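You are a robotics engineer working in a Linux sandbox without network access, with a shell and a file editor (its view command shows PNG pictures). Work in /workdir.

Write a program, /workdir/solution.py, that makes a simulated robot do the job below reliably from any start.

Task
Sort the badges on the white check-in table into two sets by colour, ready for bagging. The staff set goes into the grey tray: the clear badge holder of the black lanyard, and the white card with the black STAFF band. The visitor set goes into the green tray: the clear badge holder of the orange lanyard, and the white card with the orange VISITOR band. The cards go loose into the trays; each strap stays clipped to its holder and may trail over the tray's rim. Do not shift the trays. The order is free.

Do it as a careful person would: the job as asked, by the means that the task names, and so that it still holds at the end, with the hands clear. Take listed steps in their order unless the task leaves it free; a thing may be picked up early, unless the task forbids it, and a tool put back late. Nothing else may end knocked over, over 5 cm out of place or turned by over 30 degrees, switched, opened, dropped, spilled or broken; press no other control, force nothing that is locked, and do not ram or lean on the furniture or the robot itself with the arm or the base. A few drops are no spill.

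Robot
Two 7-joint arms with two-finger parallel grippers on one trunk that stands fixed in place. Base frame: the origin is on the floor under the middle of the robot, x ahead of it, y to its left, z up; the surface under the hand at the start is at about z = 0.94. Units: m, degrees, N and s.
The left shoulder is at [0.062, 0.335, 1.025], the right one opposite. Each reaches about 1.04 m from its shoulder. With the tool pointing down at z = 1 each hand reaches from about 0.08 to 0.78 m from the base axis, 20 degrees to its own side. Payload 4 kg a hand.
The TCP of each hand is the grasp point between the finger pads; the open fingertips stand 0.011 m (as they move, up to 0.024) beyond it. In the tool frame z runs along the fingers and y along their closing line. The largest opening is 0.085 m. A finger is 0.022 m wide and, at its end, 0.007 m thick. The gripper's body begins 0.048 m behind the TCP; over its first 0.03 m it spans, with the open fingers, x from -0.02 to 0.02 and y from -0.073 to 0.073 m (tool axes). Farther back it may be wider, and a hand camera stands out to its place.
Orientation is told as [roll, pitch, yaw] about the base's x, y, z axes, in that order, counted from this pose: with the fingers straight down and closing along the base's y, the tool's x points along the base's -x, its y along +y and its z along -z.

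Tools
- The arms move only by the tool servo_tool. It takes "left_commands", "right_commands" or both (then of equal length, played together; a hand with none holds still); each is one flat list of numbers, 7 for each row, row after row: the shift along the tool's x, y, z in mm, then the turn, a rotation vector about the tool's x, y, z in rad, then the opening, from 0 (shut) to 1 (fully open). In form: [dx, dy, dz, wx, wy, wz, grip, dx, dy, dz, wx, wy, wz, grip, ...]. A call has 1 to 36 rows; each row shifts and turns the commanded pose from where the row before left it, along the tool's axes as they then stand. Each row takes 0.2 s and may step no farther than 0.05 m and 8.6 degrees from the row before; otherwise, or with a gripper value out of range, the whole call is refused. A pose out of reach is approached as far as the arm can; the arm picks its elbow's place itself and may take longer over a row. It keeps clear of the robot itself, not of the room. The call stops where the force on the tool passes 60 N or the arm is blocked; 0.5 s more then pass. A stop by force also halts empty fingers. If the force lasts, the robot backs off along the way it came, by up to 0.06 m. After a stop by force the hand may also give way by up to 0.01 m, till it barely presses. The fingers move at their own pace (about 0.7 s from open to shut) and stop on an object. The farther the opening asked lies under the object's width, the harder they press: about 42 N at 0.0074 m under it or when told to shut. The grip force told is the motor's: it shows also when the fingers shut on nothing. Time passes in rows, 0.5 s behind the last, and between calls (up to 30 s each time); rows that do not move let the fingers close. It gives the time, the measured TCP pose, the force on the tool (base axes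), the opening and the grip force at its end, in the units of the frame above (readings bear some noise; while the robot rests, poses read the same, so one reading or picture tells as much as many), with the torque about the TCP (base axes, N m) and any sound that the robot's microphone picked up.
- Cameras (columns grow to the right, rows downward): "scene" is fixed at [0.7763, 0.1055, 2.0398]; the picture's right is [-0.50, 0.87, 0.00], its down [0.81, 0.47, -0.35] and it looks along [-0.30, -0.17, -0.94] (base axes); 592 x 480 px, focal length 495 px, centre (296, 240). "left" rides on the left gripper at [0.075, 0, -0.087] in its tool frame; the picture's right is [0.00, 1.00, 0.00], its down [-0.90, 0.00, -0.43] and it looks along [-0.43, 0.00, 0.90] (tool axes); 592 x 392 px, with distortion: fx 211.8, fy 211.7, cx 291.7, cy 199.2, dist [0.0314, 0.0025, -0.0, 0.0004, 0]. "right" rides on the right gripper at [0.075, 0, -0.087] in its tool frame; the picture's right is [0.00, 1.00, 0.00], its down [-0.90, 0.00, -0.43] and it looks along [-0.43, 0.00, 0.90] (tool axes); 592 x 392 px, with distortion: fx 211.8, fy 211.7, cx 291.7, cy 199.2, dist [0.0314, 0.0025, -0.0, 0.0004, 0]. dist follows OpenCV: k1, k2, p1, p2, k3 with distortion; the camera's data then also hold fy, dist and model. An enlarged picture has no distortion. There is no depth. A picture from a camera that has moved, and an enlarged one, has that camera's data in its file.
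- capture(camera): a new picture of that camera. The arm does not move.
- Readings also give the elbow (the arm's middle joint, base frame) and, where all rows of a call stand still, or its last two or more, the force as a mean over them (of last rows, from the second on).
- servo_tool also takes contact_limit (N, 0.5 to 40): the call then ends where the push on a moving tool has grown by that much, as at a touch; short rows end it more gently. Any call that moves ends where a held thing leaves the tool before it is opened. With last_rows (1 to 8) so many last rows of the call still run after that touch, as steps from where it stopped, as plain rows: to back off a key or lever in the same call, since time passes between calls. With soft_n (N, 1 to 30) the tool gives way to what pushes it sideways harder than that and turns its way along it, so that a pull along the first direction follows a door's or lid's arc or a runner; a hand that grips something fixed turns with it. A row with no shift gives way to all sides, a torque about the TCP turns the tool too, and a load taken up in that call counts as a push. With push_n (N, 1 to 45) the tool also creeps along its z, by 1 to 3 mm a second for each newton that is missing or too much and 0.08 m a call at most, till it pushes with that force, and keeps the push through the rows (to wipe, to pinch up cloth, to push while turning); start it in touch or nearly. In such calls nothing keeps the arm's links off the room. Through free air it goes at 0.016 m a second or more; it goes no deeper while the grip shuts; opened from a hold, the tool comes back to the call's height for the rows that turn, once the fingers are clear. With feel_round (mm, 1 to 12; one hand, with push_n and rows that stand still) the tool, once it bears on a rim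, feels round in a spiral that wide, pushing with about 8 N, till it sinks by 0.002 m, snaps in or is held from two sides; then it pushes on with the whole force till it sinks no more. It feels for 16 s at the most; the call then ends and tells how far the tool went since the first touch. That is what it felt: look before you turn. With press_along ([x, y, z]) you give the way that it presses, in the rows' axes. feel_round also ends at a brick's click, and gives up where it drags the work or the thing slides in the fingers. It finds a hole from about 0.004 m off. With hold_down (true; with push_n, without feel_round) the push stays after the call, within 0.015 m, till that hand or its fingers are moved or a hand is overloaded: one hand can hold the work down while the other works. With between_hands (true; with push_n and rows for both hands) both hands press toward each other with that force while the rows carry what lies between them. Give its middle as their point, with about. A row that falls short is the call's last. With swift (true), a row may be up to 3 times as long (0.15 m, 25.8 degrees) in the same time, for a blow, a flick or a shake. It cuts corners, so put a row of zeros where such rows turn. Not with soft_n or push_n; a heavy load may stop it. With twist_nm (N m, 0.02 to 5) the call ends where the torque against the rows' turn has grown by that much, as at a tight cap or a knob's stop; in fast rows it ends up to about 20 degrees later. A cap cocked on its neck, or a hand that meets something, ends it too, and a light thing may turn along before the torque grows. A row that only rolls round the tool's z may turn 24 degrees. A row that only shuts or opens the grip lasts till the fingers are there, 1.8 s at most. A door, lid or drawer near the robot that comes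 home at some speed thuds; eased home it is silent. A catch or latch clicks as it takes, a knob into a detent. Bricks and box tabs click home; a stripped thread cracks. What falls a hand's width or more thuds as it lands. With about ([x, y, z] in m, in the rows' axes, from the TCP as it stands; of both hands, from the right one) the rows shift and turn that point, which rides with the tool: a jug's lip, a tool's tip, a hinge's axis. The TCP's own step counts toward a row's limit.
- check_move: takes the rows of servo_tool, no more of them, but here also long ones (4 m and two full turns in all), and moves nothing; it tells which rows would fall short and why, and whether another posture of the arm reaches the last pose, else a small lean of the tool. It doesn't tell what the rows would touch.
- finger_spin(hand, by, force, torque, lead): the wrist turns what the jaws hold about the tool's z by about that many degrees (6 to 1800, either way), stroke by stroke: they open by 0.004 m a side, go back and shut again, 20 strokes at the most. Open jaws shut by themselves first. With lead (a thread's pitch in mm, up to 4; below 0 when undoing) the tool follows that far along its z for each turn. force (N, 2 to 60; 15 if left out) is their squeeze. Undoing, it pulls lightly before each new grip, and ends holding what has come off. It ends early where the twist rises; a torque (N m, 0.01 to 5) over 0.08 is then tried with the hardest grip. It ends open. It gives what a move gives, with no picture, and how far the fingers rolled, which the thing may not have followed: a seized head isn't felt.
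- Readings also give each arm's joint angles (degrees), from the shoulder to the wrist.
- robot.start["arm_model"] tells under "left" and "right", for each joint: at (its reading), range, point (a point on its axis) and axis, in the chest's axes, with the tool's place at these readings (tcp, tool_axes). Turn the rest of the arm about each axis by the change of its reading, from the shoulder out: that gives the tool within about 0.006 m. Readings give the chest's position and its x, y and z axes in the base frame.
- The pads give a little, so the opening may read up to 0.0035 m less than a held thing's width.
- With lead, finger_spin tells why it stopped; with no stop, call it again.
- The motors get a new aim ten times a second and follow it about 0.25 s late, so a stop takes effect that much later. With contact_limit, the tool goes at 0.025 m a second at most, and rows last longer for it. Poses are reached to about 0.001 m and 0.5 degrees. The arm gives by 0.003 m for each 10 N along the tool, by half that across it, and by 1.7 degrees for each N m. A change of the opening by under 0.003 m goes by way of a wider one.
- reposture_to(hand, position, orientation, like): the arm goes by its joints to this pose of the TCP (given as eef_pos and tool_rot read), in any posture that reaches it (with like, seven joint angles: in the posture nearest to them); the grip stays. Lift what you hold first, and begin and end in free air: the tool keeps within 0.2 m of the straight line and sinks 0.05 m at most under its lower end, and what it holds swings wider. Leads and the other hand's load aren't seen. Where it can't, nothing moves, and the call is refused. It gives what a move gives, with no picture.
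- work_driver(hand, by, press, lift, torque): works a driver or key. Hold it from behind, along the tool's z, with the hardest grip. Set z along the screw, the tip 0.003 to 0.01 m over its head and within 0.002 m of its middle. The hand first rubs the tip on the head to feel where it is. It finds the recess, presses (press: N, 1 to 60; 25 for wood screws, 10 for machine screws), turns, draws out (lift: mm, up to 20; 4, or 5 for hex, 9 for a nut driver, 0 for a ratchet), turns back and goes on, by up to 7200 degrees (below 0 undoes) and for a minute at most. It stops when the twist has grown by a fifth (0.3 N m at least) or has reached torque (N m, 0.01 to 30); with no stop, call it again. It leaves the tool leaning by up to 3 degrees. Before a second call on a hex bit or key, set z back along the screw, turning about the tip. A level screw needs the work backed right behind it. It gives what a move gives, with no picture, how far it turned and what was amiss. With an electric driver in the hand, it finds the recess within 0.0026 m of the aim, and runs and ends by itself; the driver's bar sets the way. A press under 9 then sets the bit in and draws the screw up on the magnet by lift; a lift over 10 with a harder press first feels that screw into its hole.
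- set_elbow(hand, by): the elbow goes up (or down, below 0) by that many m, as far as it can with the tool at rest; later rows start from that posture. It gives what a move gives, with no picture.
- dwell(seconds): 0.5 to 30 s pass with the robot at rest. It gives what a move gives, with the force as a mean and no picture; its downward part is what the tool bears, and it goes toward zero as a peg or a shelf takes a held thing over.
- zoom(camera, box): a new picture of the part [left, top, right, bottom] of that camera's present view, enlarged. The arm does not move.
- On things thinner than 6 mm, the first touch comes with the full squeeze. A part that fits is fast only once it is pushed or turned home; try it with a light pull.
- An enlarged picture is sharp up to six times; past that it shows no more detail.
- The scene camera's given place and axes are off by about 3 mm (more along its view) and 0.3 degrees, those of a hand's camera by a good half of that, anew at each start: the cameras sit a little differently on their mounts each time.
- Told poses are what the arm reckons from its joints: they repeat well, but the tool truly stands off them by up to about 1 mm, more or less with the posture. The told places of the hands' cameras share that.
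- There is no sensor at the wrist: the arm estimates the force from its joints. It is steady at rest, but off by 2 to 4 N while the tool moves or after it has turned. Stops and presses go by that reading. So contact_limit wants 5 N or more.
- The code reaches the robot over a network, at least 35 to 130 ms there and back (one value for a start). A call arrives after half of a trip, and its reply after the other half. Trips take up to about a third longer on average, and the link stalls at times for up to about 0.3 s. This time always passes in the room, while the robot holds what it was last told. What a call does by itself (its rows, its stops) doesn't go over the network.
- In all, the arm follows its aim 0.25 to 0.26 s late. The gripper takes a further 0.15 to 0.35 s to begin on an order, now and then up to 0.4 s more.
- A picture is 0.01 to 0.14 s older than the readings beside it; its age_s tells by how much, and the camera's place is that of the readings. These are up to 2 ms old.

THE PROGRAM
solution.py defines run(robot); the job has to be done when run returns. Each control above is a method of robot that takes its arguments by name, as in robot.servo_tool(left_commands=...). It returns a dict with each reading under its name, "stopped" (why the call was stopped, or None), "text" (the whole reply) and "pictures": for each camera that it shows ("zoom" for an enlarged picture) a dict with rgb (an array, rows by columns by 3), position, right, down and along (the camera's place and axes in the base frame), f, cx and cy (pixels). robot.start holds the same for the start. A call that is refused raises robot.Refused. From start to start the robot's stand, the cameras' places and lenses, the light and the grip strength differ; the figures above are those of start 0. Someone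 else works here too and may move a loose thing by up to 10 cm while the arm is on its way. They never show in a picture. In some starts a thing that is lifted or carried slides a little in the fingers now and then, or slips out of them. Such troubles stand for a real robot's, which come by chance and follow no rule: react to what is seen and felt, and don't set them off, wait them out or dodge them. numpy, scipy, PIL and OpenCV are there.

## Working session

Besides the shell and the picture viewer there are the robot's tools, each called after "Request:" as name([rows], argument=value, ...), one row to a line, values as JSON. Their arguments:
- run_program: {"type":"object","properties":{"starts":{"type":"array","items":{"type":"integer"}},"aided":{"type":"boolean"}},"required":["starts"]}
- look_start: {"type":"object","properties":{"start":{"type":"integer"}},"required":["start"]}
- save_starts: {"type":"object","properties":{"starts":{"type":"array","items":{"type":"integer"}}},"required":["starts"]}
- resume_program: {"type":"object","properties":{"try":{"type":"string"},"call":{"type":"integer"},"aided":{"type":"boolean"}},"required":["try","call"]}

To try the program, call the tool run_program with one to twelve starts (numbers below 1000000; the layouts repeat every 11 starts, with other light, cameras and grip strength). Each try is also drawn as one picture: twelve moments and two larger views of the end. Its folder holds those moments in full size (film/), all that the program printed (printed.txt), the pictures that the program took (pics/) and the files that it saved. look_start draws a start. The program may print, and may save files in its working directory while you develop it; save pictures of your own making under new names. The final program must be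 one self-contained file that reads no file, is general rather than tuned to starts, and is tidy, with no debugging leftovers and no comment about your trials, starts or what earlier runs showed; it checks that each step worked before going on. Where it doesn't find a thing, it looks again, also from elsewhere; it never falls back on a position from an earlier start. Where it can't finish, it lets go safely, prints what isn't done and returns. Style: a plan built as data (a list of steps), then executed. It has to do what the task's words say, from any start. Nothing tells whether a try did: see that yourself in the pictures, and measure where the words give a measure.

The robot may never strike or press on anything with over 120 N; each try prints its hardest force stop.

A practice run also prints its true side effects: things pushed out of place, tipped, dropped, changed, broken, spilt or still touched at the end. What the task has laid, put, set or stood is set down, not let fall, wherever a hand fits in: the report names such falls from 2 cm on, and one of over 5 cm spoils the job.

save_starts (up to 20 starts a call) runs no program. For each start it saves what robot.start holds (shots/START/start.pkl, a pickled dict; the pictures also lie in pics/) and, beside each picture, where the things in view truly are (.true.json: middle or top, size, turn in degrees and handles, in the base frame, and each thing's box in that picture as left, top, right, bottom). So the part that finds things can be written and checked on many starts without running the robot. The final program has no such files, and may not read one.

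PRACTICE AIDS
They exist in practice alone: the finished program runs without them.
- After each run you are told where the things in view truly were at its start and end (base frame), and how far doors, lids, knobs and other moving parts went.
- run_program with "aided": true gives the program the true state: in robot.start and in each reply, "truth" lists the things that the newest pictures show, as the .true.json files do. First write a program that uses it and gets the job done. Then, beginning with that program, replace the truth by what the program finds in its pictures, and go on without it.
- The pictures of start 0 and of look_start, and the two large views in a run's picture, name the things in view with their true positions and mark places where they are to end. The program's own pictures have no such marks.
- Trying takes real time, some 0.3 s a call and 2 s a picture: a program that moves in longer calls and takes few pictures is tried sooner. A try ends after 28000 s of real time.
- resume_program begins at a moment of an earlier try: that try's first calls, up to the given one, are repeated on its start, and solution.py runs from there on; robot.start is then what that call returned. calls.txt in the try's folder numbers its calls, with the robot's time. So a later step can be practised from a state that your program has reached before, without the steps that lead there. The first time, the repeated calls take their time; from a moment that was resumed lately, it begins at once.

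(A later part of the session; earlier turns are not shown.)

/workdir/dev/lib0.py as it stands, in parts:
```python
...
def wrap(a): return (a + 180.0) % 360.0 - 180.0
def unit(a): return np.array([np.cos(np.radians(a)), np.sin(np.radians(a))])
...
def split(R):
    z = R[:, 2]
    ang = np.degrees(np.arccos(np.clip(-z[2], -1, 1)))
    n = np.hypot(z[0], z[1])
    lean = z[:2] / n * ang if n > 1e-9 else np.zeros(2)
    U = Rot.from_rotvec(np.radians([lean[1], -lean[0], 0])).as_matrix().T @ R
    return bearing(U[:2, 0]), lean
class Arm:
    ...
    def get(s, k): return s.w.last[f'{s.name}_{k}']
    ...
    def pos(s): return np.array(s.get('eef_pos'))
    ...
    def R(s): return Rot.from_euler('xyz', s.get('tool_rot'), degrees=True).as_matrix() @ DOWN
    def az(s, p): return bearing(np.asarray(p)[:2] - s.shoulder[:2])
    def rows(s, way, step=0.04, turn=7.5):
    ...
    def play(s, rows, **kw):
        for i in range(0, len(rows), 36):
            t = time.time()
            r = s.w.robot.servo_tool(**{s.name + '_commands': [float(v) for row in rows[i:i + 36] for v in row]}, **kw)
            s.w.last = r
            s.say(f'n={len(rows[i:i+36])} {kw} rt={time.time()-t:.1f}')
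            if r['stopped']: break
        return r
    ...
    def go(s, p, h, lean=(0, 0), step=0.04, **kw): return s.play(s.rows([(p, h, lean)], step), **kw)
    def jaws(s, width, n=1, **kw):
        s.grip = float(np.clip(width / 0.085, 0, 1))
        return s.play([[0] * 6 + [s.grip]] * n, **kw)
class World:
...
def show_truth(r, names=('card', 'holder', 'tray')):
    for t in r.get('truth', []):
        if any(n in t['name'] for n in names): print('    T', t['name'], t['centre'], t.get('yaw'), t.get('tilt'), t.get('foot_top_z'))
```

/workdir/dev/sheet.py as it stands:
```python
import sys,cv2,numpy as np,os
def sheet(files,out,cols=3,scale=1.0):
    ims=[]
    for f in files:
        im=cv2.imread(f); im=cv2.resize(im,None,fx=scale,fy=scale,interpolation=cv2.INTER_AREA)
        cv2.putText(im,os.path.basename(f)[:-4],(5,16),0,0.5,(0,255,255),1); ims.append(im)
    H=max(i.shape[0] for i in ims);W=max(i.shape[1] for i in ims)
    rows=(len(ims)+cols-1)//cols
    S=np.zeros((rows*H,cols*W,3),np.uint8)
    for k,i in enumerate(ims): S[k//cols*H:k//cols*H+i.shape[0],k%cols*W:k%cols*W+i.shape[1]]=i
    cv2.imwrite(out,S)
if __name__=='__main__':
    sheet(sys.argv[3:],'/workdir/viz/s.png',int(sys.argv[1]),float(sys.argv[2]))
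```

Request:
run_program(starts=[0], aided=true)

```text
start 0: the program ran to its end; ended at 101 s after 79 calls; force stops 0; side effects: lanyard black holder is still touched; picture: runs/005_start0/film.png
truly, at the start (base frame, m): long black lanyard's badge holder middle [0.476, -0.29, 0.942], turned -81.0 degrees; packed tray middle [0.77, -0.17, 0.965], turned 0.0 degrees; orange lanyard's badge holder middle [0.235, -0.03, 0.942], turned -180.0 degrees; returns tray middle [0.68, 0.17, 0.965], turned -90.0 degrees; access card middle [0.29, 0.1, 0.94], turned -90.0 degrees; access card middle [0.29, 0.22, 0.94], turned -90.0 degrees; orange lanyard middle [0.288, -0.139, 0.945], its own corners [[0.291, -0.094, 0.941], [0.31, -0.088, 0.943], [0.292, -0.094, 0.943], [0.31, -0.087, 0.941]], 76% lying open; tape crimp middle [0.296, -0.076, 0.943], turned to 8.8 degrees (shut -170.0, open 170.0); swivel ring middle [0.289, -0.058, 0.944], turned to -0.0 degrees (shut 0.0, open 360.0); tape crimp middle [0.469, -0.197, 0.942], turned to -5.9 degrees (shut -170.0, open 170.0); swivel ring middle [0.469, -0.216, 0.943], turned to -0.0 degrees (shut 0.0, open 360.0); snap hook middle [0.283, -0.038, 0.943], turned to -71.0 degrees (shut -76.0, open 75.0); snap hook middle [0.469, -0.237, 0.943], turned to -9.3 degrees (shut -75.0, open 75.0); long black lanyard middle [0.576, -0.088, 0.943], its own corners [[0.479, -0.181, 0.941], [0.479, -0.181, 0.943], [0.459, -0.181, 0.943], [0.459, -0.181, 0.941]], 61% lying open
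truly, at the end (base frame, m): long black lanyard's badge holder middle [0.476, -0.29, 1.026], turned -81.0 degrees; packed tray middle [0.77, -0.17, 0.965], turned 0.0 degrees; orange lanyard's badge holder middle [0.235, -0.03, 0.942], turned -180.0 degrees; returns tray middle [0.68, 0.17, 0.965], turned -90.0 degrees; access card middle [0.29, 0.1, 0.94], turned -90.0 degrees; access card middle [0.216, 0.222, 0.94], turned -72.0 degrees; snap hook middle [0.469, -0.245, 1.018], turned to -18.3 degrees (shut -75.0, open 75.0); tape crimp middle [0.468, -0.247, 0.978], turned to -3.5 degrees (shut -170.0, open 170.0); long black lanyard middle [0.568, -0.105, 0.946], its own corners [[0.478, -0.249, 0.962], [0.478, -0.248, 0.962], [0.458, -0.247, 0.962], [0.458, -0.248, 0.963]], 55% lying open; orange lanyard middle [0.288, -0.139, 0.945], its own corners [[0.291, -0.094, 0.941], [0.31, -0.088, 0.943], [0.292, -0.094, 0.943], [0.31, -0.087, 0.941]], 76% lying open; snap hook middle [0.283, -0.038, 0.943], turned to -71.0 degrees (shut -76.0, open 75.0); tape crimp middle [0.296, -0.076, 0.943], turned to 8.8 degrees (shut -170.0, open 170.0); swivel ring middle [0.289, -0.058, 0.944], turned to -0.0 degrees (shut 0.0, open 360.0); check-in sign middle [0.67, 0.497, 0.961], turned -88.0 degrees
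truly, parts that move: tape crimp turns from -170 (shut) to 170 (open) degrees: 8.8 at the start, 8.8 to 8.8 on the way, 8.8 at the end; swivel ring turns from 0 (shut) to 360 (open) degrees: -0 at the start, -0 to -0 on the way, -0 at the end; tape crimp turns from -170 (shut) to 170 (open) degrees: -5.9 at the start, -6 to -5.9 on the way, -6 at the end; swivel ring turns from 0 (shut) to 360 (open) degrees: -0 at the start, -0.4 to -0 on the way, -0.4 at the end; snap hook turns from -76 (shut) to 75 (open) degrees: -71 at the start, -71 to -71 on the way, -71 at the end; snap hook turns from -75 (shut) to 75 (open) degrees: -9.3 at the start, -9.3 to -9.3 on the way, -9.3 at the end; snap hook turns from -75 (shut) to 75 (open) degrees: -8.9 at the start, -8.9 to -8.9 on the way, -8.9 at the end; snap hook turns from -75 (shut) to 75 (open) degrees: -9.4 at the start, -9.4 to -9.3 on the way, -9.3 at the end
he comman | [1. 0. 0.] 0 fail
0 25 0.049 | p[0.2911 0.2205 0.9605] r[0.0, 0.0] F[-2.1, 3.7, 26.2] w0.0512 g8.4  | p[0.2908 0.2208 0.9618] r[0.1, 0.0] F[-0.3, 1.6, 5.3] w0.0488 g0.0 stopped in row 3 (left hand): the held thing left the tool; the comman | [1. 0. 0.] 0 fail
4 8 0.051 | p[0.2907 0.2203 0.9619] r[0.1, -3.8] F[0.3, -1.2, 7.1] w0.05 g2.5  | p[0.2904 0.2202 0.9622] r[0.1, -3.7] F[0.4, -0.5, -0.9] w0.0545 g0.0 stopped in row 3 (left hand): the held thing left the tool; the comman | [0. 0. 0.] 0 fail
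15 8 0.051 | p[0.2898 0.2212 0.9627] r[0.0, -14.9] F[0.5, -1.3, 8.3] w0.0528 g5.8  | p[0.29   0.2164 0.9793] r[0.1, -15.0] F[0.2, -0.1, 1.9] w0.0524 g4.4  | [ 0. -5. 17.] 0 OK
15 20 0.049 | p[0.2894 0.2199 0.9628] r[0.0, -14.6] F[-1.3, -1.0, 21.4] w0.052 g13.2  | p[0.2878 0.2187 0.965 ] r[-0.3, -15.5] F[-0.3, -0.3, -2.5] w0.0492 g0.0 stopped in row 8 (left hand): the held thing left the tool; the comman | [2. 0. 0.] 0 fail
touch p[0.2909 0.2003 0.9644] r[0.0, -0.1] F[-1.7, -1.1, -0.2] w0.0281 g0.1 stopped in row 9 (left hand): the force on the tool changed by as much
turn p[0.3103 0.2191 0.964 ] r[0.0, 0.0] F[-3.3, -0.4, 8.8] w0.0284 g0.2  (array([0.298, 0.225, 0.94 ]), -72.0, 0)
slide p[0.2324 0.2198 0.9642] r[0.1, 0.4] F[0.8, -0.8, 6.7] w0.0284 g0.4  (array([0.224, 0.225, 0.94 ]), -73.0, 0)
[0.223 0.226 0.94 ] -73.0
down p[0.1845 0.226  0.9566] r[-0.3, -0.1] F[-1.1, -0.6, 2.6] w0.0704 g0.4 stopped in row 8 (left hand): the force on the tool changed by as much (array([0.223, 0.225, 0.94 ]), -73.0, 0)
grip p[0.1867 0.2253 0.9606] r[-0.5, 0.3] F[2.6, -0.3, 9.6] w0.052 g2.9  (array([0.218, 0.222, 0.94 ]), -72.0, 0)
lift p[0.1816 0.2264 0.9862] r[0.6, -0.2] F[1.3, -0.3, 0.5] w0.0516 g0.0  (array([0.216, 0.222, 0.94 ]), -72.0, 0)
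carry p[0.4508 0.1992 0.9897] r[0.2, -0.2] F[-0.7, 0.0, 1.5] w0.0516 g0.2  (array([0.29, 0.1 , 0.94]), -90.0, 0)
harder p[0.4505 0.1992 0.9899] r[0.2, 0.0] F[0.0, 1.2, 1.3] w0.0464 g0.1  (array([0.29, 0.1 , 0.94]), -90.0, 0)
touch p[ 0.4762 -0.2902  0.951 ] r[-0.1, -0.1] F[-0.3, -0.4, 0.7] w0.0853 g0.2 stopped in row 10 (right hand): the force on the tool changed by as mu
grip p[ 0.4761 -0.2906  0.9558] r[0.0, 0.0] F[-3.0, 0.9, 8.2] w0.0721 g24.2  (array([ 0.476, -0.29 ,  0.942]), -81.0, 0)
lift p[ 0.4756 -0.2891  0.9853] r[-0.1, 0.0] F[0.3, 1.3, -2.6] w0.0721 g24.2  (array([ 0.475, -0.289,  0.971]), -81.0, 0)
lift p[ 0.4761 -0.2899  1.0402] r[-0.2, 0.0] F[-0.1, 0.4, -2.6] w0.0721 g24.3  (array([ 0.476, -0.29 ,  1.026]), -81.0, 0)
```

```bash
cd /workdir && head -8 $(ls -d runs/* | tail -1)/printed.txt; python3 dev/sheet.py 4 0.7 $(ls $(ls -d runs/* | tail -1)/pics/*t.png | tail -13 | grep -v xx | head -13)
```

```text
0 15 0.051 | p[0.2906 0.2194 0.9606] r[0.0, 0.0] F[-1.4, -0.2, 15.3] w0.0524 g6.6  | p[0.2905 0.2195 0.9614] r[0.1, 0.0] F[-0.1, -1.6, 0.2] w0.0508 g0.5 stopped in row 3 (left hand): the held thing left the tool; the comman | [1. 0. 0.] 0 fail
0 25 0.049 | p[0.2911 0.2205 0.9605] r[0.0, 0.0] F[-2.1, 3.7, 26.2] w0.0512 g8.4  | p[0.2908 0.2208 0.9618] r[0.1, 0.0] F[-0.3, 1.6, 5.3] w0.0488 g0.0 stopped in row 3 (left hand): the held thing left the tool; the comman | [1. 0. 0.] 0 fail
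4 8 0.051 | p[0.2907 0.2203 0.9619] r[0.1, -3.8] F[0.3, -1.2, 7.1] w0.05 g2.5  | p[0.2904 0.2202 0.9622] r[0.1, -3.7] F[0.4, -0.5, -0.9] w0.0545 g0.0 stopped in row 3 (left hand): the held thing left the tool; the comman | [0. 0. 0.] 0 fail
15 8 0.051 | p[0.2898 0.2212 0.9627] r[0.0, -14.9] F[0.5, -1.3, 8.3] w0.0528 g5.8  | p[0.29   0.2164 0.9793] r[0.1, -15.0] F[0.2, -0.1, 1.9] w0.0524 g4.4  | [ 0. -5. 17.] 0 OK
15 20 0.049 | p[0.2894 0.2199 0.9628] r[0.0, -14.6] F[-1.3, -1.0, 21.4] w0.052 g13.2  | p[0.2878 0.2187 0.965 ] r[-0.3, -15.5] F[-0.3, -0.3, -2.5] w0.0492 g0.0 stopped in row 8 (left hand): the held thing left the tool; the comman | [2. 0. 0.] 0 fail
touch p[0.2909 0.2003 0.9644] r[0.0, -0.1] F[-1.7, -1.1, -0.2] w0.0281 g0.1 stopped in row 9 (left hand): the force on the tool changed by as much
turn p[0.3103 0.2191 0.964 ] r[0.0, 0.0] F[-3.3, -0.4, 8.8] w0.0284 g0.2  (array([0.298, 0.225, 0.94 ]), -72.0, 0)
slide p[0.2324 0.2198 0.9642] r[0.1, 0.4] F[0.8, -0.8, 6.7] w0.0284 g0.4  (array([0.224, 0.225, 0.94 ]), -73.0, 0)
```

View /workdir/viz/s.png

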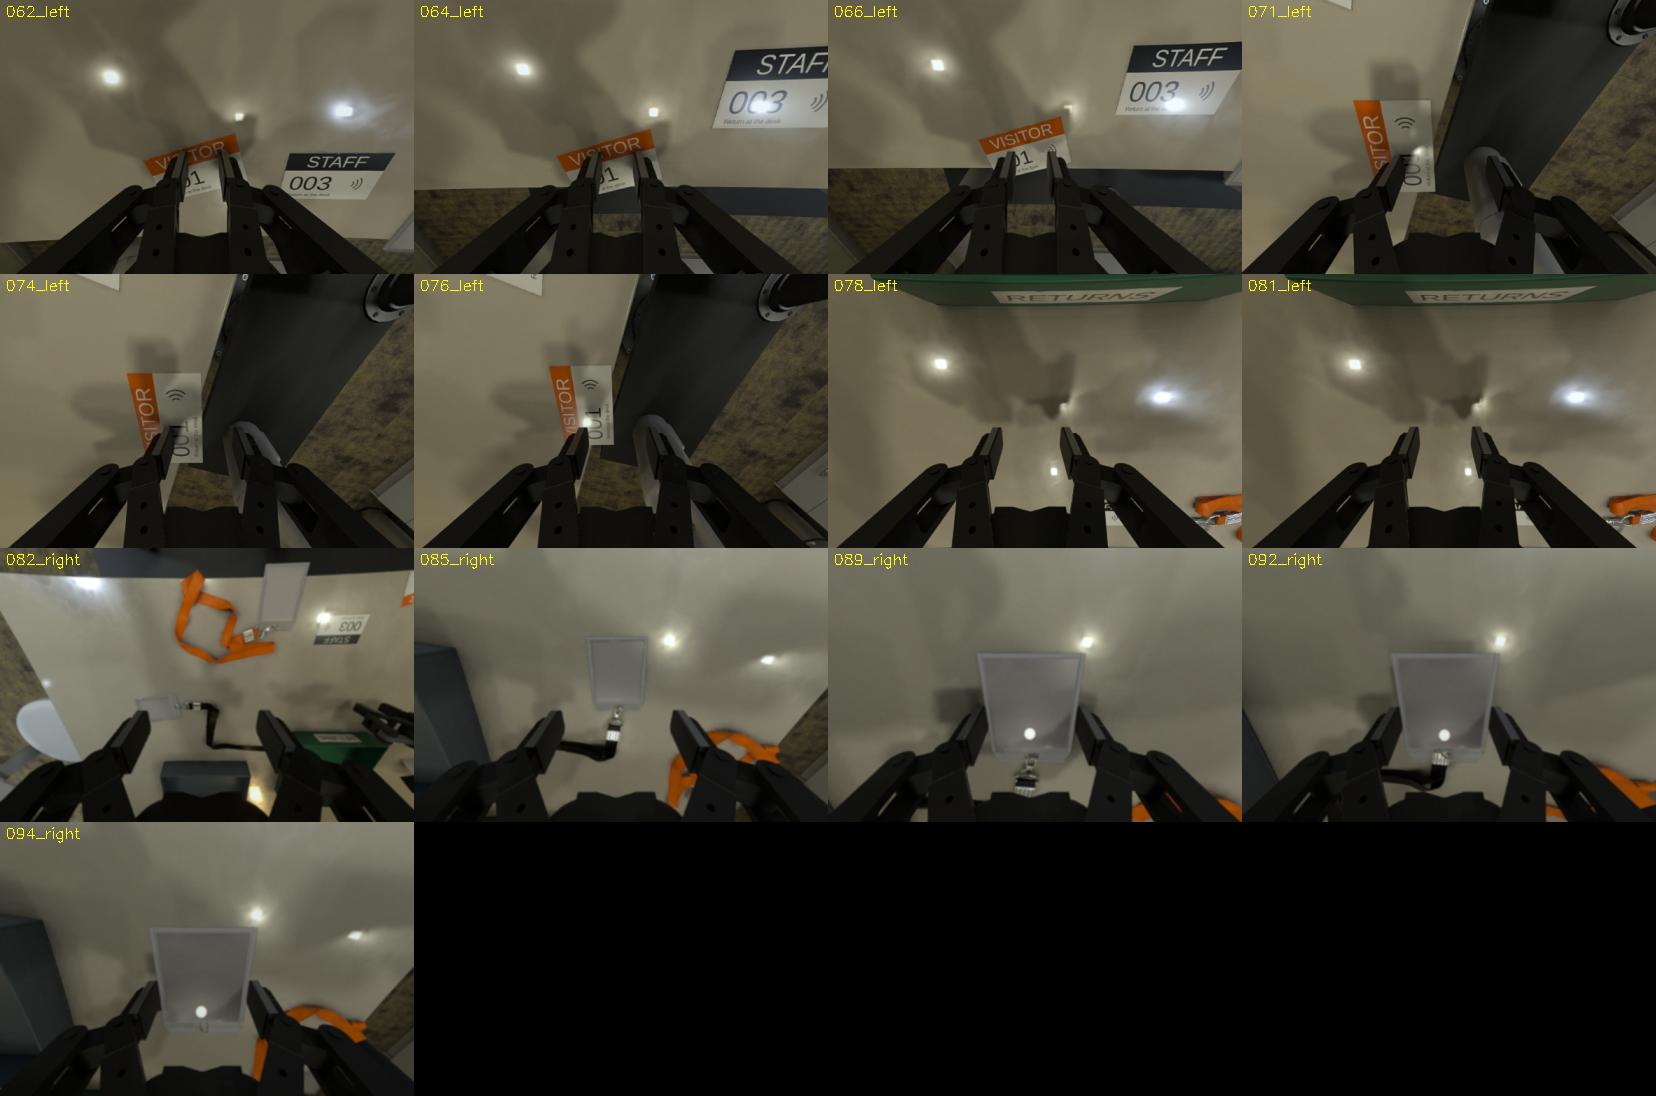

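```bash
cd /workdir && cat > dev/exp5.py <<'EOF'
Arm.say = lambda s, tag='': None
def find(robot, cam, name, near):
    r = robot.capture(camera=cam)
    c = [t for t in r['truth'] if name in t['name']]
    t = min(c, key=lambda t: np.linalg.norm(np.array(t['centre'][:2]) - near[:2]))
    return np.array(t['centre']), t['yaw'], t['tilt']
def st(L): return f"z{L.pos[2]:.4f} F{L.get('contact_force')[2]} w{L.get('width')} g{L.get('gripper_force')} {'STOP' if L.w.last['stopped'] else ''}"
def run(robot):
    w = World(robot); L = w.left; R=w.right
    c = np.array([0.29, 0.22, 0.94]); yaw=-90
    L.grip = 0.060 / 0.085
    L.go([*c[:2], 1.0], -90)
    for pitch in (10,20,30,40):
      for push,sq in [(4,0.052),(8,0.052),(8,0.051),(14,0.051),(8,0.0495),(8,0.047)]:
        c, yaw, _ = find(robot, 'left', 'card', c)
        if abs(wrap(yaw+90))>90: yaw+=180
        L.grip = 0.060 / 0.085
        ln=pitch*unit(yaw); th=np.radians(pitch)
        p=c[:2]-unit(yaw)*(0.020*np.sin(th)-0.011*np.cos(th))
        L.go([*p, 0.975], yaw, ln)
        L.go([*p, 0.952], yaw, ln, step=0.002, contact_limit=6)
        z = L.pos[2]
        L.play([[0]*6+[L.grip]]*4+[[0]*6+[sq/0.085]]*6, push_n=push, press_along=list(L.R.T@[0,0,-1])); L.grip=sq/0.085; s1=st(L)
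        r=L.go([*p,z+0.015],yaw,ln,step=0.002); s2=st(L)
        c2,y2,t2=find(robot, 'left', 'card', c)
        s3=''
        if c2[2]>0.945:
            L.play(L.rows([([p[0]+0.05,p[1],z+0.015],yaw,ln),([*p,z+0.03],yaw,ln),([*p,z+0.012],yaw,ln)]*7))
            c3,y3,t3=find(robot, 'left', 'card', c); s3=st(L)+f' {np.round((c3-c)*1000)} {t3} '+('HELD' if c3[2]>0.945 else 'lost')
        print(pitch,push,sq,'|',s1,'|',s2,'|',np.round((c2-c)*1000),t2, 'OK' if c2[2]>0.945 else 'fail',s3)
        L.go([*p, z+0.003], yaw, ln)
        L.jaws(0.060)
        L.go([*p, 0.975], yaw, ln)
EOF
cat dev/lib0.py dev/exp5.py > solution.py
```

```text
(no output)
```

Request:
run_program(starts=[0], aided=true)

```text
start 0: the program ran to its end; ended at 369 s after 245 calls; force stops 0; side effects: none; picture: runs/006_start0/film.png
truly, at the start (base frame, m): long black lanyard's badge holder middle [0.476, -0.29, 0.942], turned -81.0 degrees; packed tray middle [0.77, -0.17, 0.965], turned 0.0 degrees; orange lanyard's badge holder middle [0.235, -0.03, 0.942], turned -180.0 degrees; returns tray middle [0.68, 0.17, 0.965], turned -90.0 degrees; access card middle [0.29, 0.1, 0.94], turned -90.0 degrees; access card middle [0.29, 0.22, 0.94], turned -90.0 degrees; orange lanyard middle [0.288, -0.139, 0.945], its own corners [[0.291, -0.094, 0.941], [0.31, -0.088, 0.943], [0.292, -0.094, 0.943], [0.31, -0.087, 0.941]], 76% lying open; tape crimp middle [0.296, -0.076, 0.943], turned to 8.8 degrees (shut -170.0, open 170.0); swivel ring middle [0.289, -0.058, 0.944], turned to -0.0 degrees (shut 0.0, open 360.0); tape crimp middle [0.469, -0.197, 0.942], turned to -5.9 degrees (shut -170.0, open 170.0); swivel ring middle [0.469, -0.216, 0.943], turned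 to -0.0 degrees (shut 0.0, open 360.0); snap hook middle [0.283, -0.038, 0.943], turned to -71.0 degrees (shut -76.0, open 75.0); snap hook middle [0.469, -0.237, 0.943], turned to -9.3 degrees (shut -75.0, open 75.0); long black lanyard middle [0.576, -0.088, 0.943], its own corners [[0.479, -0.181, 0.941], [0.479, -0.181, 0.943], [0.459, -0.181, 0.943], [0.459, -0.181, 0.941]], 61% lying open
truly, at the end (base frame, m): long black lanyard's badge holder middle [0.476, -0.29, 0.942], turned -81.0 degrees; packed tray middle [0.77, -0.17, 0.965], turned 0.0 degrees; orange lanyard's badge holder middle [0.235, -0.03, 0.942], turned -180.0 degrees; returns tray middle [0.68, 0.17, 0.965], turned -90.0 degrees; access card middle [0.29, 0.1, 0.94], turned -90.0 degrees; access card middle [0.3, 0.21, 0.94], turned -90.0 degrees; orange lanyard middle [0.288, -0.139, 0.945], its own corners [[0.291, -0.094, 0.941], [0.31, -0.088, 0.943], [0.292, -0.094, 0.943], [0.31, -0.087, 0.941]], 76% lying open; snap hook middle [0.283, -0.038, 0.943], turned to -71.0 degrees (shut -76.0, open 75.0); tape crimp middle [0.296, -0.076, 0.943], turned to 8.8 degrees (shut -170.0, open 170.0); swivel ring middle [0.289, -0.058, 0.944], turned to -0.0 degrees (shut 0.0, open 360.0); tape crimp middle [0.469, -0.197, 0.942], turned to -5.9 degrees (shut -170.0, open 170.0); swivel ring middle [0.469, -0.216, 0.943], turned to -0.0 degrees (shut 0.0, open 360.0); snap hook middle [0.469, -0.237, 0.943], turned to -9.3 degrees (shut -75.0, open 75.0); long black lanyard middle [0.576, -0.088, 0.943], its own corners [[0.479, -0.181, 0.941], [0.479, -0.181, 0.943], [0.459, -0.181, 0.943], [0.459, -0.181, 0.941]], 61% lying open
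truly, parts that move: tape crimp turns from -170 (shut) to 170 (open) degrees: 8.8 at the start, 8.8 to 8.8 on the way, 8.8 at the end; swivel ring turns from 0 (shut) to 360 (open) degrees: -0 at the start, -0 to -0 on the way, -0 at the end; tape crimp turns from -170 (shut) to 170 (open) degrees: -5.9 at the start, -5.9 to -5.9 on the way, -5.9 at the end; swivel ring turns from 0 (shut) to 360 (open) degrees: -0 at the start, -0 to -0 on the way, -0 at the end; snap hook turns from -76 (shut) to 75 (open) degrees: -71 at the start, -71 to -71 on the way, -71 at the end; snap hook turns from -75 (shut) to 75 (open) degrees: -9.3 at the start, -9.3 to -9.3 on the way, -9.3 at the end
.] 0 HELD
10 14 0.051 | z0.9620 F14.5 w0.0528 g7.3  | z0.9711 F-0.7 w0.0524 g4.8  | [0. 0. 9.] 0 OK z0.9732 F-1.0 w0.0524 g4.3  [ 0.  0. 11.] 0 HELD
10 8 0.0495 | z0.9622 F7.9 w0.052 g8.0  | z0.9636 F0.3 w0.0492 g0.1 STOP | [-1. -1.  0.] 0 fail 
10 8 0.047 | z0.9645 F-2.2 w0.0472 g0.1 STOP | z0.9753 F-2.5 w0.0472 g0.1  | [5. 1. 0.] 0 fail 
20 4 0.052 | z0.9628 F4.3 w0.0528 g2.4  | z0.9756 F0.2 w0.0528 g1.5  | [ 1.  0. 13.] 0 OK z0.9740 F0.3 w0.0528 g1.1  [ 0.  0. 11.] 0 HELD
20 8 0.052 | z0.9629 F8.4 w0.0524 g5.3  | z0.9734 F-1.5 w0.0524 g3.7  | [ 0. -1. 11.] 0 OK z0.9745 F2.8 w0.0524 g4.1  [ 0.  0. 12.] 0 HELD
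20 8 0.051 | z0.9630 F9.1 w0.0528 g4.7  | z0.9713 F-2.3 w0.0512 g0.0 STOP | [-1. -1.  0.] 0 fail 
20 14 0.051 | z0.9632 F13.0 w0.0528 g6.0  | z0.9711 F-0.2 w0.0528 g4.3  | [-1. -1.  8.] 0 OK z0.9741 F0.3 w0.0524 g4.4  [ 0.  0. 11.] 0 HELD
20 8 0.0495 | z0.9631 F8.3 w0.0524 g9.8  | z0.9659 F0.3 w0.0492 g0.0 STOP | [2. 0. 0.] 0 fail 
20 8 0.047 | z0.9643 F8.8 w0.0464 g2.0  | z0.9659 F-0.7 w0.05 g0.1 STOP | [ 1. -1.  0.] 0 fail 
30 4 0.052 | z0.9634 F5.6 w0.0524 g5.1  | z0.9756 F0.2 w0.052 g0.0  | [0. 0. 0.] 0 fail 
30 8 0.052 | z0.9627 F6.2 w0.0552 g0.4  | z0.9751 F1.2 w0.0528 g3.0  | [-1. -2. 12.] 0 OK z0.9727 F0.8 w0.0528 g3.0  [ 0. -1. 10.] 0 HELD
30 8 0.051 | z0.9634 F8.1 w0.0524 g5.1  | z0.9747 F-0.4 w0.052 g4.1  | [-1. -1. 12.] 0 OK z0.9740 F-0.5 w0.052 g4.1  [-1.  0. 11.] 0 HELD
30 14 0.051 | z0.9631 F13.5 w0.0528 g5.6  | z0.9730 F2.3 w0.0528 g3.7  | [-1. -1. 10.] 0 OK z0.9737 F1.2 w0.0524 g3.7  [-1.  0. 11.] 0 HELD
30 8 0.0495 | z0.9633 F9.3 w0.0516 g6.8  | z0.9663 F-1.1 w0.0496 g0.0 STOP | [-1. -1.  0.] 0 fail 
30 8 0.047 | z0.9643 F8.1 w0.0472 g2.5  | z0.9653 F1.0 w0.0467 g0.1 STOP | [1. 0. 0.] 0 fail 
40 4 0.052 | z0.9628 F4.7 w0.0528 g2.9  | z0.9766 F0.3 w0.0528 g2.6  | [ 0.  1. 14.] 1 OK z0.9735 F1.5 w0.0528 g2.8  [ 0. -1. 11.] 0 HELD
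40 8 0.052 | z0.9627 F8.2 w0.0528 g2.0  | z0.9742 F-1.0 w0.0528 g2.2  | [ 0.  0. 12.] 1 OK z0.9734 F-1.2 w0.0528 g2.0  [ 0.  0. 11.] 0 HELD
40 8 0.051 | z0.9627 F9.6 w0.0528 g5.2  | z0.9736 F-0.4 w0.0524 g4.1  | [ 0. -1. 11.] 0 OK z0.9740 F0.5 w0.052 g4.1  [ 0. -1. 12.] 0 HELD
40 14 0.051 | z0.9627 F15.5 w0.0532 g7.8  | z0.9718 F-2.1 w0.0524 g4.8  | [-1. -3.  9.] 0 OK z0.9723 F0.3 w0.0524 g3.9  [ 0. -2. 10.] 0 HELD
40 8 0.0495 | z0.9635 F5.8 w0.0504 g1.5 STOP | z0.9741 F-2.4 w0.0496 g0.0  | [ 2. -1.  0.] 0 fail 
40 8 0.047 | z0.9640 F8.6 w0.0472 g2.7  | z0.9644 F1.9 w0.0464 g0.1 STOP | [ 0. -1.  0.] 0 fail
```

```bash
cd /workdir && head -3 runs/006_start0/printed.txt && cat > dev/exp6.py <<'EOF'
Arm.say = lambda s, tag='': None
DATA=[]
def rec(r,tag):
    for k,p in r['pictures'].items():
        q=dict(p); q['png']=cv2.imencode('.png',q.pop('rgb'))[1]; DATA.append(dict(tag=tag,pic=q,truth=r.get('truth')))
    return r
def project(pic, P):
    P=np.asarray(P,float); d=P-np.array(pic['position'])
    z=d@np.array(pic['along']); x=d@np.array(pic['right'])/z; y=d@np.array(pic['down'])/z
    return np.stack([pic['cx']+pic['f']*x,pic['cy']+pic['f']*y],-1)
def pick_t(r,name,near):
    c = [t for t in r['truth'] if name in t['name']]
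    if not c: return None
    t = min(c, key=lambda t: np.linalg.norm(np.array(t['centre'][:2]) - near[:2]))
    return np.array(t['centre']), t['yaw'], t['tilt']
def st(L): return f"t{L.w.last['time']} p{L.pos} F{L.get('contact_force')} w{L.get('width')} g{L.get('gripper_force')} q{np.round(L.get('joint angles')).astype(int)} {(L.w.last['stopped'] or '')[:70]}"
def survey(robot,tag):
    r=rec(robot.capture(camera='scene'),tag+':scene')
    for i in range(2):
        for j in range(2):
            rec(robot.zoom(camera='scene',box=[i*280,j*227,i*280+312,j*227+253]),tag+':tile')
    return r
def park(A):
    s=1 if A.name=='left' else -1
    A.go([0.33,0.56*s,1.15],40*s)
def run(robot):
  try:
    w = World(robot); L = w.left; R=w.right
    rec(robot.start,'start')
    for A,s in((L,1),(R,-1)):
        w.last=robot.reposture_to(hand=A.name,position=[0.33,0.56*s,1.15],orientation=[0,0,float(wrap(40*s+180))],like=[-40,5,0,80,0,95,0]); print('park',st(A))
    r=survey(robot,'first')
    cards=sorted([t for t in r['truth'] if 'card' in t['name']],key=lambda t:-t['centre'][1])
    green=pick_t(r,'returns',np.zeros(2))[0]; grey=pick_t(r,'packed',np.zeros(2))[0]
    jobs=[(L,'card',np.array(cards[0]['centre']),green[:2]+[0.05,0.02],25),(R,'card',np.array(cards[1]['centre']),grey[:2]+[-0.02,0.05],32),
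          (R,"black lanyard's",np.zeros(2),grey[:2]+[0.01,-0.04],32),(L,"orange lanyard's",np.zeros(2),green[:2]+[-0.02,-0.012],25)]
    for A,name,c,goal,pitch in jobs:
      card=name=='card'; th=np.radians(pitch)
      ext=0.0202 if card else 0.016
      def tcp(xy,z,h): return [*(np.array(xy[:2])-unit(h)*(ext*np.sin(th)-0.011*np.cos(th))), z+ext*np.cos(th)+0.011*np.sin(th)], h, pitch*unit(h)
      for attempt in range(5):
        print('==',name,attempt)
        c,yaw,_=pick_t(r,name,c)
        if card and abs(wrap(yaw-A.az(c)))>90: yaw+=180
        A.grip=0.066/0.085 if card else 1.0
        A.play(A.rows([tcp(c,1.09,yaw),tcp(c,1.01,yaw)])); print('hover',st(A))
        for k in range(3):
            r=rec(robot.capture(camera=A.name),'hover'); rec(robot.zoom(camera=A.name,box=[146,70,446,270]),'hoverzoom')
            c1,y1,_=pick_t(r,name,c)
            if abs(wrap(y1-yaw))>90: y1+=180
            moved=np.linalg.norm(c1-c)>0.003
            if moved: print('MOVED',c,yaw,c1,y1)
            c,yaw=c1,y1
            if not moved: break
            A.play(A.rows([tcp(c,1.01,yaw)]))
        A.play(A.rows([tcp(c,0.946,yaw)],step=0.025))
        A.play(A.rows([tcp(c,0.928,yaw)],step=0.002),contact_limit=6); print('touch',st(A))
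        r=rec(robot.capture(camera=A.name),'low'); print('   ',pick_t(r,name,c))
        A.grip=(0.052 if card else 0.069)/0.085
        A.play([[0]*6+[A.grip]]*9, push_n=7, press_along=list(A.R.T@[0,0,-1])); print('grip',st(A))
        A.play(A.rows([tcp(c,0.950,yaw)],step=0.002))
        def held(tag):
            nonlocal r,c
            s=st(A); ok=A.get('gripper_force')>0.6 and not w.last['stopped']
            r=rec(robot.capture(camera=A.name),tag); t=pick_t(r,name,A.pos); print(tag,s,t)
            if t is not None: c=t[0]
            if not ok:
                print('LOST'); A.grip=1; h,l=split(A.R); A.go([*A.pos[:2],1.1],h,l); park(A); r=survey(robot,'lost')
            return ok
        if not held('lift'): continue
        H=1.0 if card else 1.03
        tray=green if A is L else grey; wall=tray[0]-(0.13 if A is L else 0.1)
        A.play(A.rows([tcp(c,0.97,yaw),tcp([wall-0.12,goal[1]],0.975,0),tcp([wall-0.07,goal[1]],H,0),tcp(goal-[0.01,0],H,0)],step=0.025))
        if not held('over'): continue
        A.play(A.rows([tcp(goal,0.955,0)],step=0.015))
        A.play(A.rows([tcp(goal,0.945,0)],step=0.003),contact_limit=6); print('down',st(A))
        A.jaws(0.062 if card else 0.082)
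        A.play(A.rows([tcp(goal,1.02,0)],step=0.02))
        r=rec(robot.capture(camera=A.name),'placed'); print('placed',st(A),pick_t(r,name,goal))
        A.play(A.rows([tcp(goal-[0.12,0],1.1,0)]))
        park(A); r=survey(robot,'after')
        break
    show_truth(r)
  finally:
    pickle.dump(DATA,open('data.pkl','wb'))
EOF
cat dev/lib0.py dev/exp6.py > solution.py
```

```text
10 4 0.052 | z0.9622 F1.7 w0.0528 g2.1 STOP | z0.9733 F-2.0 w0.0528 g2.6  | [ 0. -1. 12.] 0 OK z0.9732 F-1.3 w0.0528 g2.0  [ 0. -1. 12.] 0 HELD
10 8 0.052 | z0.9623 F8.4 w0.0528 g3.2  | z0.9722 F-2.4 w0.0528 g2.3  | [ 1.  1. 11.] 0 OK z0.9732 F0.7 w0.0528 g2.3  [ 0.  1. 12.] 0 HELD
10 8 0.051 | z0.9623 F9.1 w0.0528 g5.5  | z0.9744 F3.7 w0.0524 g5.5  | [-1.  0. 13.] 0 OK z0.9732 F2.1 w0.0524 g5.2  [ 0. -1. 12.] 0 HELD
```

Request:
run_program(starts=[2], aided=true)

```text
start 2: the program ran to its end; ended at 284 s after 216 calls; force stops 0; side effects: access card was let fall 3 cm into its place; access card was let fall 3 cm into its place; picture: runs/007_start2/film.png
truly, at the start (base frame, m): long black lanyard's badge holder middle [0.576, -0.24, 0.942], turned -81.0 degrees; packed tray middle [0.87, -0.12, 0.965], turned 0.0 degrees; orange lanyard's badge holder middle [0.335, 0.02, 0.942], turned -180.0 degrees; returns tray middle [0.78, 0.22, 0.965], turned -90.0 degrees; access card middle [0.39, 0.15, 0.94], turned -90.0 degrees; access card middle [0.39, 0.27, 0.94], turned -90.0 degrees; orange lanyard middle [0.388, -0.089, 0.945], its own corners [[0.391, -0.044, 0.941], [0.41, -0.038, 0.943], [0.392, -0.044, 0.943], [0.41, -0.037, 0.941]], 76% lying open; tape crimp middle [0.396, -0.026, 0.943], turned to 8.8 degrees (shut -170.0, open 170.0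); swivel ring middle [0.389, -0.008, 0.944], turned to -0.0 degrees (shut 0.0, open 360.0); snap hook middle [0.383, 0.012, 0.943], turned to -71.0 degrees (shut -76.0, open 75.0); tape crimp middle [0.569, -0.147, 0.942], turned to -5.9 degrees (shut -170.0, open 170.0); swivel ring middle [0.569, -0.166, 0.943], turned to -0.0 degrees (shut 0.0, open 360.0); snap hook middle [0.569, -0.187, 0.943], turned to -9.3 degrees (shut -75.0, open 75.0); long black lanyard middle [0.676, -0.038, 0.943], its own corners [[0.579, -0.131, 0.941], [0.579, -0.131, 0.943], [0.559, -0.131, 0.943], [0.559, -0.131, 0.941]], 61% lying open
truly, at the end (base frame, m): long black lanyard's badge holder middle [0.882, -0.159, 0.945], turned 0.0 degrees; packed tray middle [0.87, -0.12, 0.965], turned 0.0 degrees; orange lanyard's badge holder middle [0.761, 0.208, 0.945], turned 1.0 degrees; returns tray middle [0.78, 0.22, 0.965], turned -90.0 degrees; access card middle [0.657, -0.067, 0.941], turned 179.0 degrees; access card middle [0.393, 0.268, 0.94], turned -90.0 degrees
truly, parts that move: tape crimp turns from -170 (shut) to 170 (open) degrees: 8.8 at the start, 8.8 to 8.8 on the way, 8.8 at the end; swivel ring turns from 0 (shut) to 360 (open) degrees: -0 at the start, -0 to -0 on the way, -0 at the end; snap hook turns from -76 (shut) to 75 (open) degrees: -71 at the start, -71 to -71 on the way, -71 at the end; tape crimp turns from -170 (shut) to 170 (open) degrees: -5.9 at the start, -5.9 to -5.9 on the way, -5.9 at the end; swivel ring turns from 0 (shut) to 360 (open) degrees: -0 at the start, -0 to -0 on the way, -0 at the end; snap hook turns from -75 (shut) to 75 (open) degrees: -9.3 at the start, -9.3 to -9.3 on the way, -9.3 at the end; snap hook turns from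 -76 (shut) to 75 (open) degrees: -71 at the start, -71.1 to -70.8 on the way, -70.8 at the end; swivel ring turns from 0 (shut) to 360 (open) degrees: -0 at the start, -2.1 to 0.6 on the way, 0.6 at the end
p[ 0.6541 -0.0675  0.9686] F[0.8, -0.4, -0.2] w0.052 g0.0 q[ 38  33  12  86  16  35 -41]  (array([ 0.657, -0.067,  0.942]), 179.0, 2)
LOST
== black lanyard's 0
hover t221.1 p[ 0.5753 -0.2412  1.0278] F[-1.0, -0.3, 1.9] w0.0849 g0.1 q[  41   37   27   69   16   83 -102] 
touch t224.6 p[ 0.5751 -0.2413  0.9551] F[1.3, 0.3, 1.1] w0.0849 g0.4 q[  42   41   27   77   15   73 -106] stopped in row 9 (right hand): the force on the tool changed by as muc
    (array([ 0.575, -0.24 ,  0.942]), -81.0, 0)
grip t227.6 p[ 0.5749 -0.24    0.9589] F[-1.7, 0.5, 6.4] w0.072 g5.7 q[  42   40   27   76   15   74 -106] 
lift t229.4 p[ 0.5751 -0.2411  0.9651] F[0.7, 1.3, -0.6] w0.072 g5.5 q[  42   40   27   76   15   74 -105]  (array([ 0.576, -0.241,  0.948]), -81.0, 0)
over t235.7 p[ 0.8712 -0.1619  1.0497] F[1.5, 0.1, -0.9] w0.072 g5.6 q[ 14  60  -2  16  10  73 -15]  (array([ 0.872, -0.16 ,  1.033]), 0.0, 0)
down t239.0 p[ 0.881  -0.16    0.9646] F[-0.7, 0.1, 1.0] w0.072 g5.5 q[ 14  60  -2  31  11  58 -17] 
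placed t241.5 p[ 0.8803 -0.1596  1.0384] F[0.6, 0.2, 0.5] w0.0828 g0.1 q[ 14  64  -2   9  10  76 -15]  (array([ 0.882, -0.159,  0.945]), 0.0, 0)
== orange lanyard's 0
hover t256.2 p[0.3323 0.0195 1.0283] F[2.8, 2.5, 0.4] w0.0851 g0.1 q[ 11  38 -49  75   6  93 123] 
touch t259.8 p[0.3317 0.0201 0.9543] F[0.2, 0.7, 2.6] w0.0851 g0.0 q[ 11  42 -47  83   9  82 123] stopped in row 9 (left hand): the force on the tool changed by as much
    (array([0.335, 0.02 , 0.942]), -180.0, 0)
grip t262.6 p[0.3327 0.0195 0.9589] F[0.4, 1.5, 6.6] w0.072 g5.4 q[ 11  41 -48  83   9  82 123] 
lift t264.4 p[0.3313 0.0205 0.9673] F[-0.2, 0.9, 1.4] w0.072 g5.5 q[ 11  41 -48  82   8  84 123]  (array([0.333, 0.02 , 0.95 ]), -180.0, 1)
over t273.9 p[0.7525 0.2089 1.0493] F[0.1, -3.3, -1.0] w0.072 g5.1 q[ 12  38   0  56   6  62 -14]  (array([0.75 , 0.209, 1.032]), 0.0, 1)
down t277.1 p[0.7629 0.2082 0.9639] F[0.2, 0.4, 0.3] w0.072 g5.5 q[ 12  42   1  64   6  49 -15] 
placed t279.4 p[0.7632 0.2076 1.0392] F[0.9, 0.9, 0.3] w0.0828 g0.1 q[ 12  40   0  55   6  61 -13]  (array([0.761, 0.208, 0.945]), 1.0, 0)
    T long black lanyard's badge holder [0.882, -0.159, 0.945] 0.0 0 [0.943, 0.946]
    T packed tray [0.87, -0.12, 0.965] 0.0 0 [0.94, 0.99]
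    T orange lanyard's badge holder [0.761, 0.208, 0.945] 1.0 0 [0.943, 0.947]
    T returns tray [0.78, 0.22, 0.965] -90.0 0 [0.94, 0.991]
    T access card [0.657, -0.067, 0.941] 179.0 1 [0.94, 0.943]
    T access card [0.393, 0.268, 0.94] -90.0 0 [0.94, 0.941]
```

```bash
cd /workdir && grep -E '^(==|grip|lift|over|MOVED|park)' runs/007_start2/printed.txt | sed -e 's/ q\[[^]]*\]//' -e 's/array//' | head -40; ls -la runs/007_start2; python3 dev/sheet.py 2 1 $(ls runs/007_start2/pics/*.png | tail -6 | head -2) $(ls runs/007_start2/pics/*right.png | tail -2)
```

```text
park t8.4 p[0.3303 0.5603 1.1499] F[0.7, -5.1, -1.0] w0.0851 g0.0 
park t16.4 p[ 0.3305 -0.5599  1.15  ] F[2.3, -2.8, -2.3] w0.0851 g0.1 
== card 0
grip t28.2 p[0.3897 0.2696 0.9629] F[-1.4, 2.3, 6.4] w0.0536 g2.0 
lift t29.9 p[0.3907 0.2675 0.9704] F[-0.8, 0.6, -1.3] w0.0524 g0.1  (([0.39 , 0.269, 0.94 ]), -90.0, 0)
== card 1
grip t48.0 p[0.3897 0.2686 0.9629] F[-1.1, 1.7, 8.6] w0.0536 g1.9 
lift t48.8 p[0.3897 0.2686 0.9631] F[0.3, 0.1, 1.4] w0.0529 g0.7 stopped in row 2 (left hand): the held thing left the tool; the comman (([0.39 , 0.269, 0.94 ]), -90.0, 0)
== card 2
grip t67.0 p[0.3923 0.2677 0.963 ] F[-1.7, 0.5, 8.0] w0.0529 g1.5 
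lift t68.5 p[0.3919 0.2678 0.9702] F[-0.8, 0.8, -0.3] w0.0524 g0.1  (([0.392, 0.269, 0.94 ]), -90.0, 0)
== card 3
grip t86.8 p[0.3925 0.2681 0.9629] F[0.1, 1.5, 1.6] w0.0529 g0.7 stopped in row 8 (left hand): the held thing left the tool; the comman
lift t88.6 p[0.3919 0.2677 0.9732] F[1.1, 0.9, -0.2] w0.0524 g0.2  (([0.392, 0.268, 0.94 ]), -90.0, 0)
== card 4
grip t106.7 p[0.3928 0.2672 0.963 ] F[1.1, -1.6, 6.9] w0.0536 g2.7 
lift t107.6 p[0.3927 0.2673 0.9633] F[1.9, -0.6, 0.6] w0.0529 g0.7 stopped in row 2 (left hand): the held thing left the tool; the comman (([0.393, 0.268, 0.94 ]), -90.0, 0)
== card 0
grip t126.1 p[0.3894 0.1493 0.9626] F[-3.3, -1.1, 7.4] w0.0531 g1.3 
lift t127.8 p[0.391  0.1472 0.9694] F[-0.7, 1.0, -0.2] w0.0529 g0.2  (([0.391, 0.149, 0.947]), -90.0, 0)
== card 1
grip t147.6 p[0.3924 0.1479 0.9628] F[-0.2, -0.9, 7.5] w0.0531 g1.7 
lift t150.1 p[0.3898 0.1476 0.9679] F[0.6, 0.3, -0.3] w0.0524 g0.1  (([0.39 , 0.149, 0.94 ]), -90.0, 0)
== card 2
grip t170.3 p[0.3892 0.1472 0.9626] F[-0.4, -2.8, 7.7] w0.0531 g1.5 
lift t172.0 p[0.39  0.148 0.968] F[0.0, -1.6, 0.2] w0.0531 g0.8  (([0.39 , 0.149, 0.946]), -90.0, 1)
over t177.1 p[ 0.6672 -0.0689  1.0071] F[0.8, -1.4, 1.8] w0.0524 g0.1 stopped in row 23 (right hand): the held thing left the tool; the comm (([ 0.656, -0.069,  0.942]), -180.0, 2)
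== card 3
grip t192.6 p[ 0.655  -0.0689  0.964 ] F[0.4, -1.3, 7.8] w0.0531 g1.2 
lift t194.1 p[ 0.6537 -0.0689  0.968 ] F[1.7, 0.0, 1.4] w0.0524 g0.0  (([ 0.657, -0.068,  0.942]), -180.0, 2)
== card 4
grip t210.3 p[ 0.6571 -0.0691  0.9639] F[-1.2, -2.5, 7.0] w0.0531 g1.9 
lift t212.4 p[ 0.6541 -0.0675  0.9686] F[0.8, -0.4, -0.2] w0.052 g0.0  (([ 0.657, -0.067,  0.942]), 179.0, 2)
== black lanyard's 0
grip t227.6 p[ 0.5749 -0.24    0.9589] F[-1.7, 0.5, 6.4] w0.072 g5.7 
lift t229.4 p[ 0.5751 -0.2411  0.9651] F[0.7, 1.3, -0.6] w0.072 g5.5  (([ 0.576, -0.241,  0.948]), -81.0, 0)
over t235.7 p[ 0.8712 -0.1619  1.0497] F[1.5, 0.1, -0.9] w0.072 g5.6  (([ 0.872, -0.16 ,  1.033]), 0.0, 0)
== orange lanyard's 0
grip t262.6 p[0.3327 0.0195 0.9589] F[0.4, 1.5, 6.6] w0.072 g5.4 
lift t264.4 p[0.3313 0.0205 0.9673] F[-0.2, 0.9, 1.4] w0.072 g5.5  (([0.333, 0.02 , 0.95 ]), -180.0, 1)
total 38748
drwxr-xr-x 4 agent agent     4096 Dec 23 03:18 .
drwxr-xr-x 8 agent agent     4096 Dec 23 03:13 ..
-rw-r--r-- 1 agent agent     4246 Jan  1  1970 calls.txt
-rw-r--r-- 1 agent agent 38431033 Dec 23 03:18 data.pkl
drwxr-xr-x 2 agent agent     4096 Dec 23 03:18 film
-rw-r--r-- 1 agent agent  1189297 Jan  1  1970 film.png
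drwxr-xr-x 2 agent agent    12288 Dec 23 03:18 pics
-rw-r--r-- 1 agent agent     8703 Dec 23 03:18 printed.txt
-rw-r--r-- 1 agent agent     8052 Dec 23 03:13 solution.py
```

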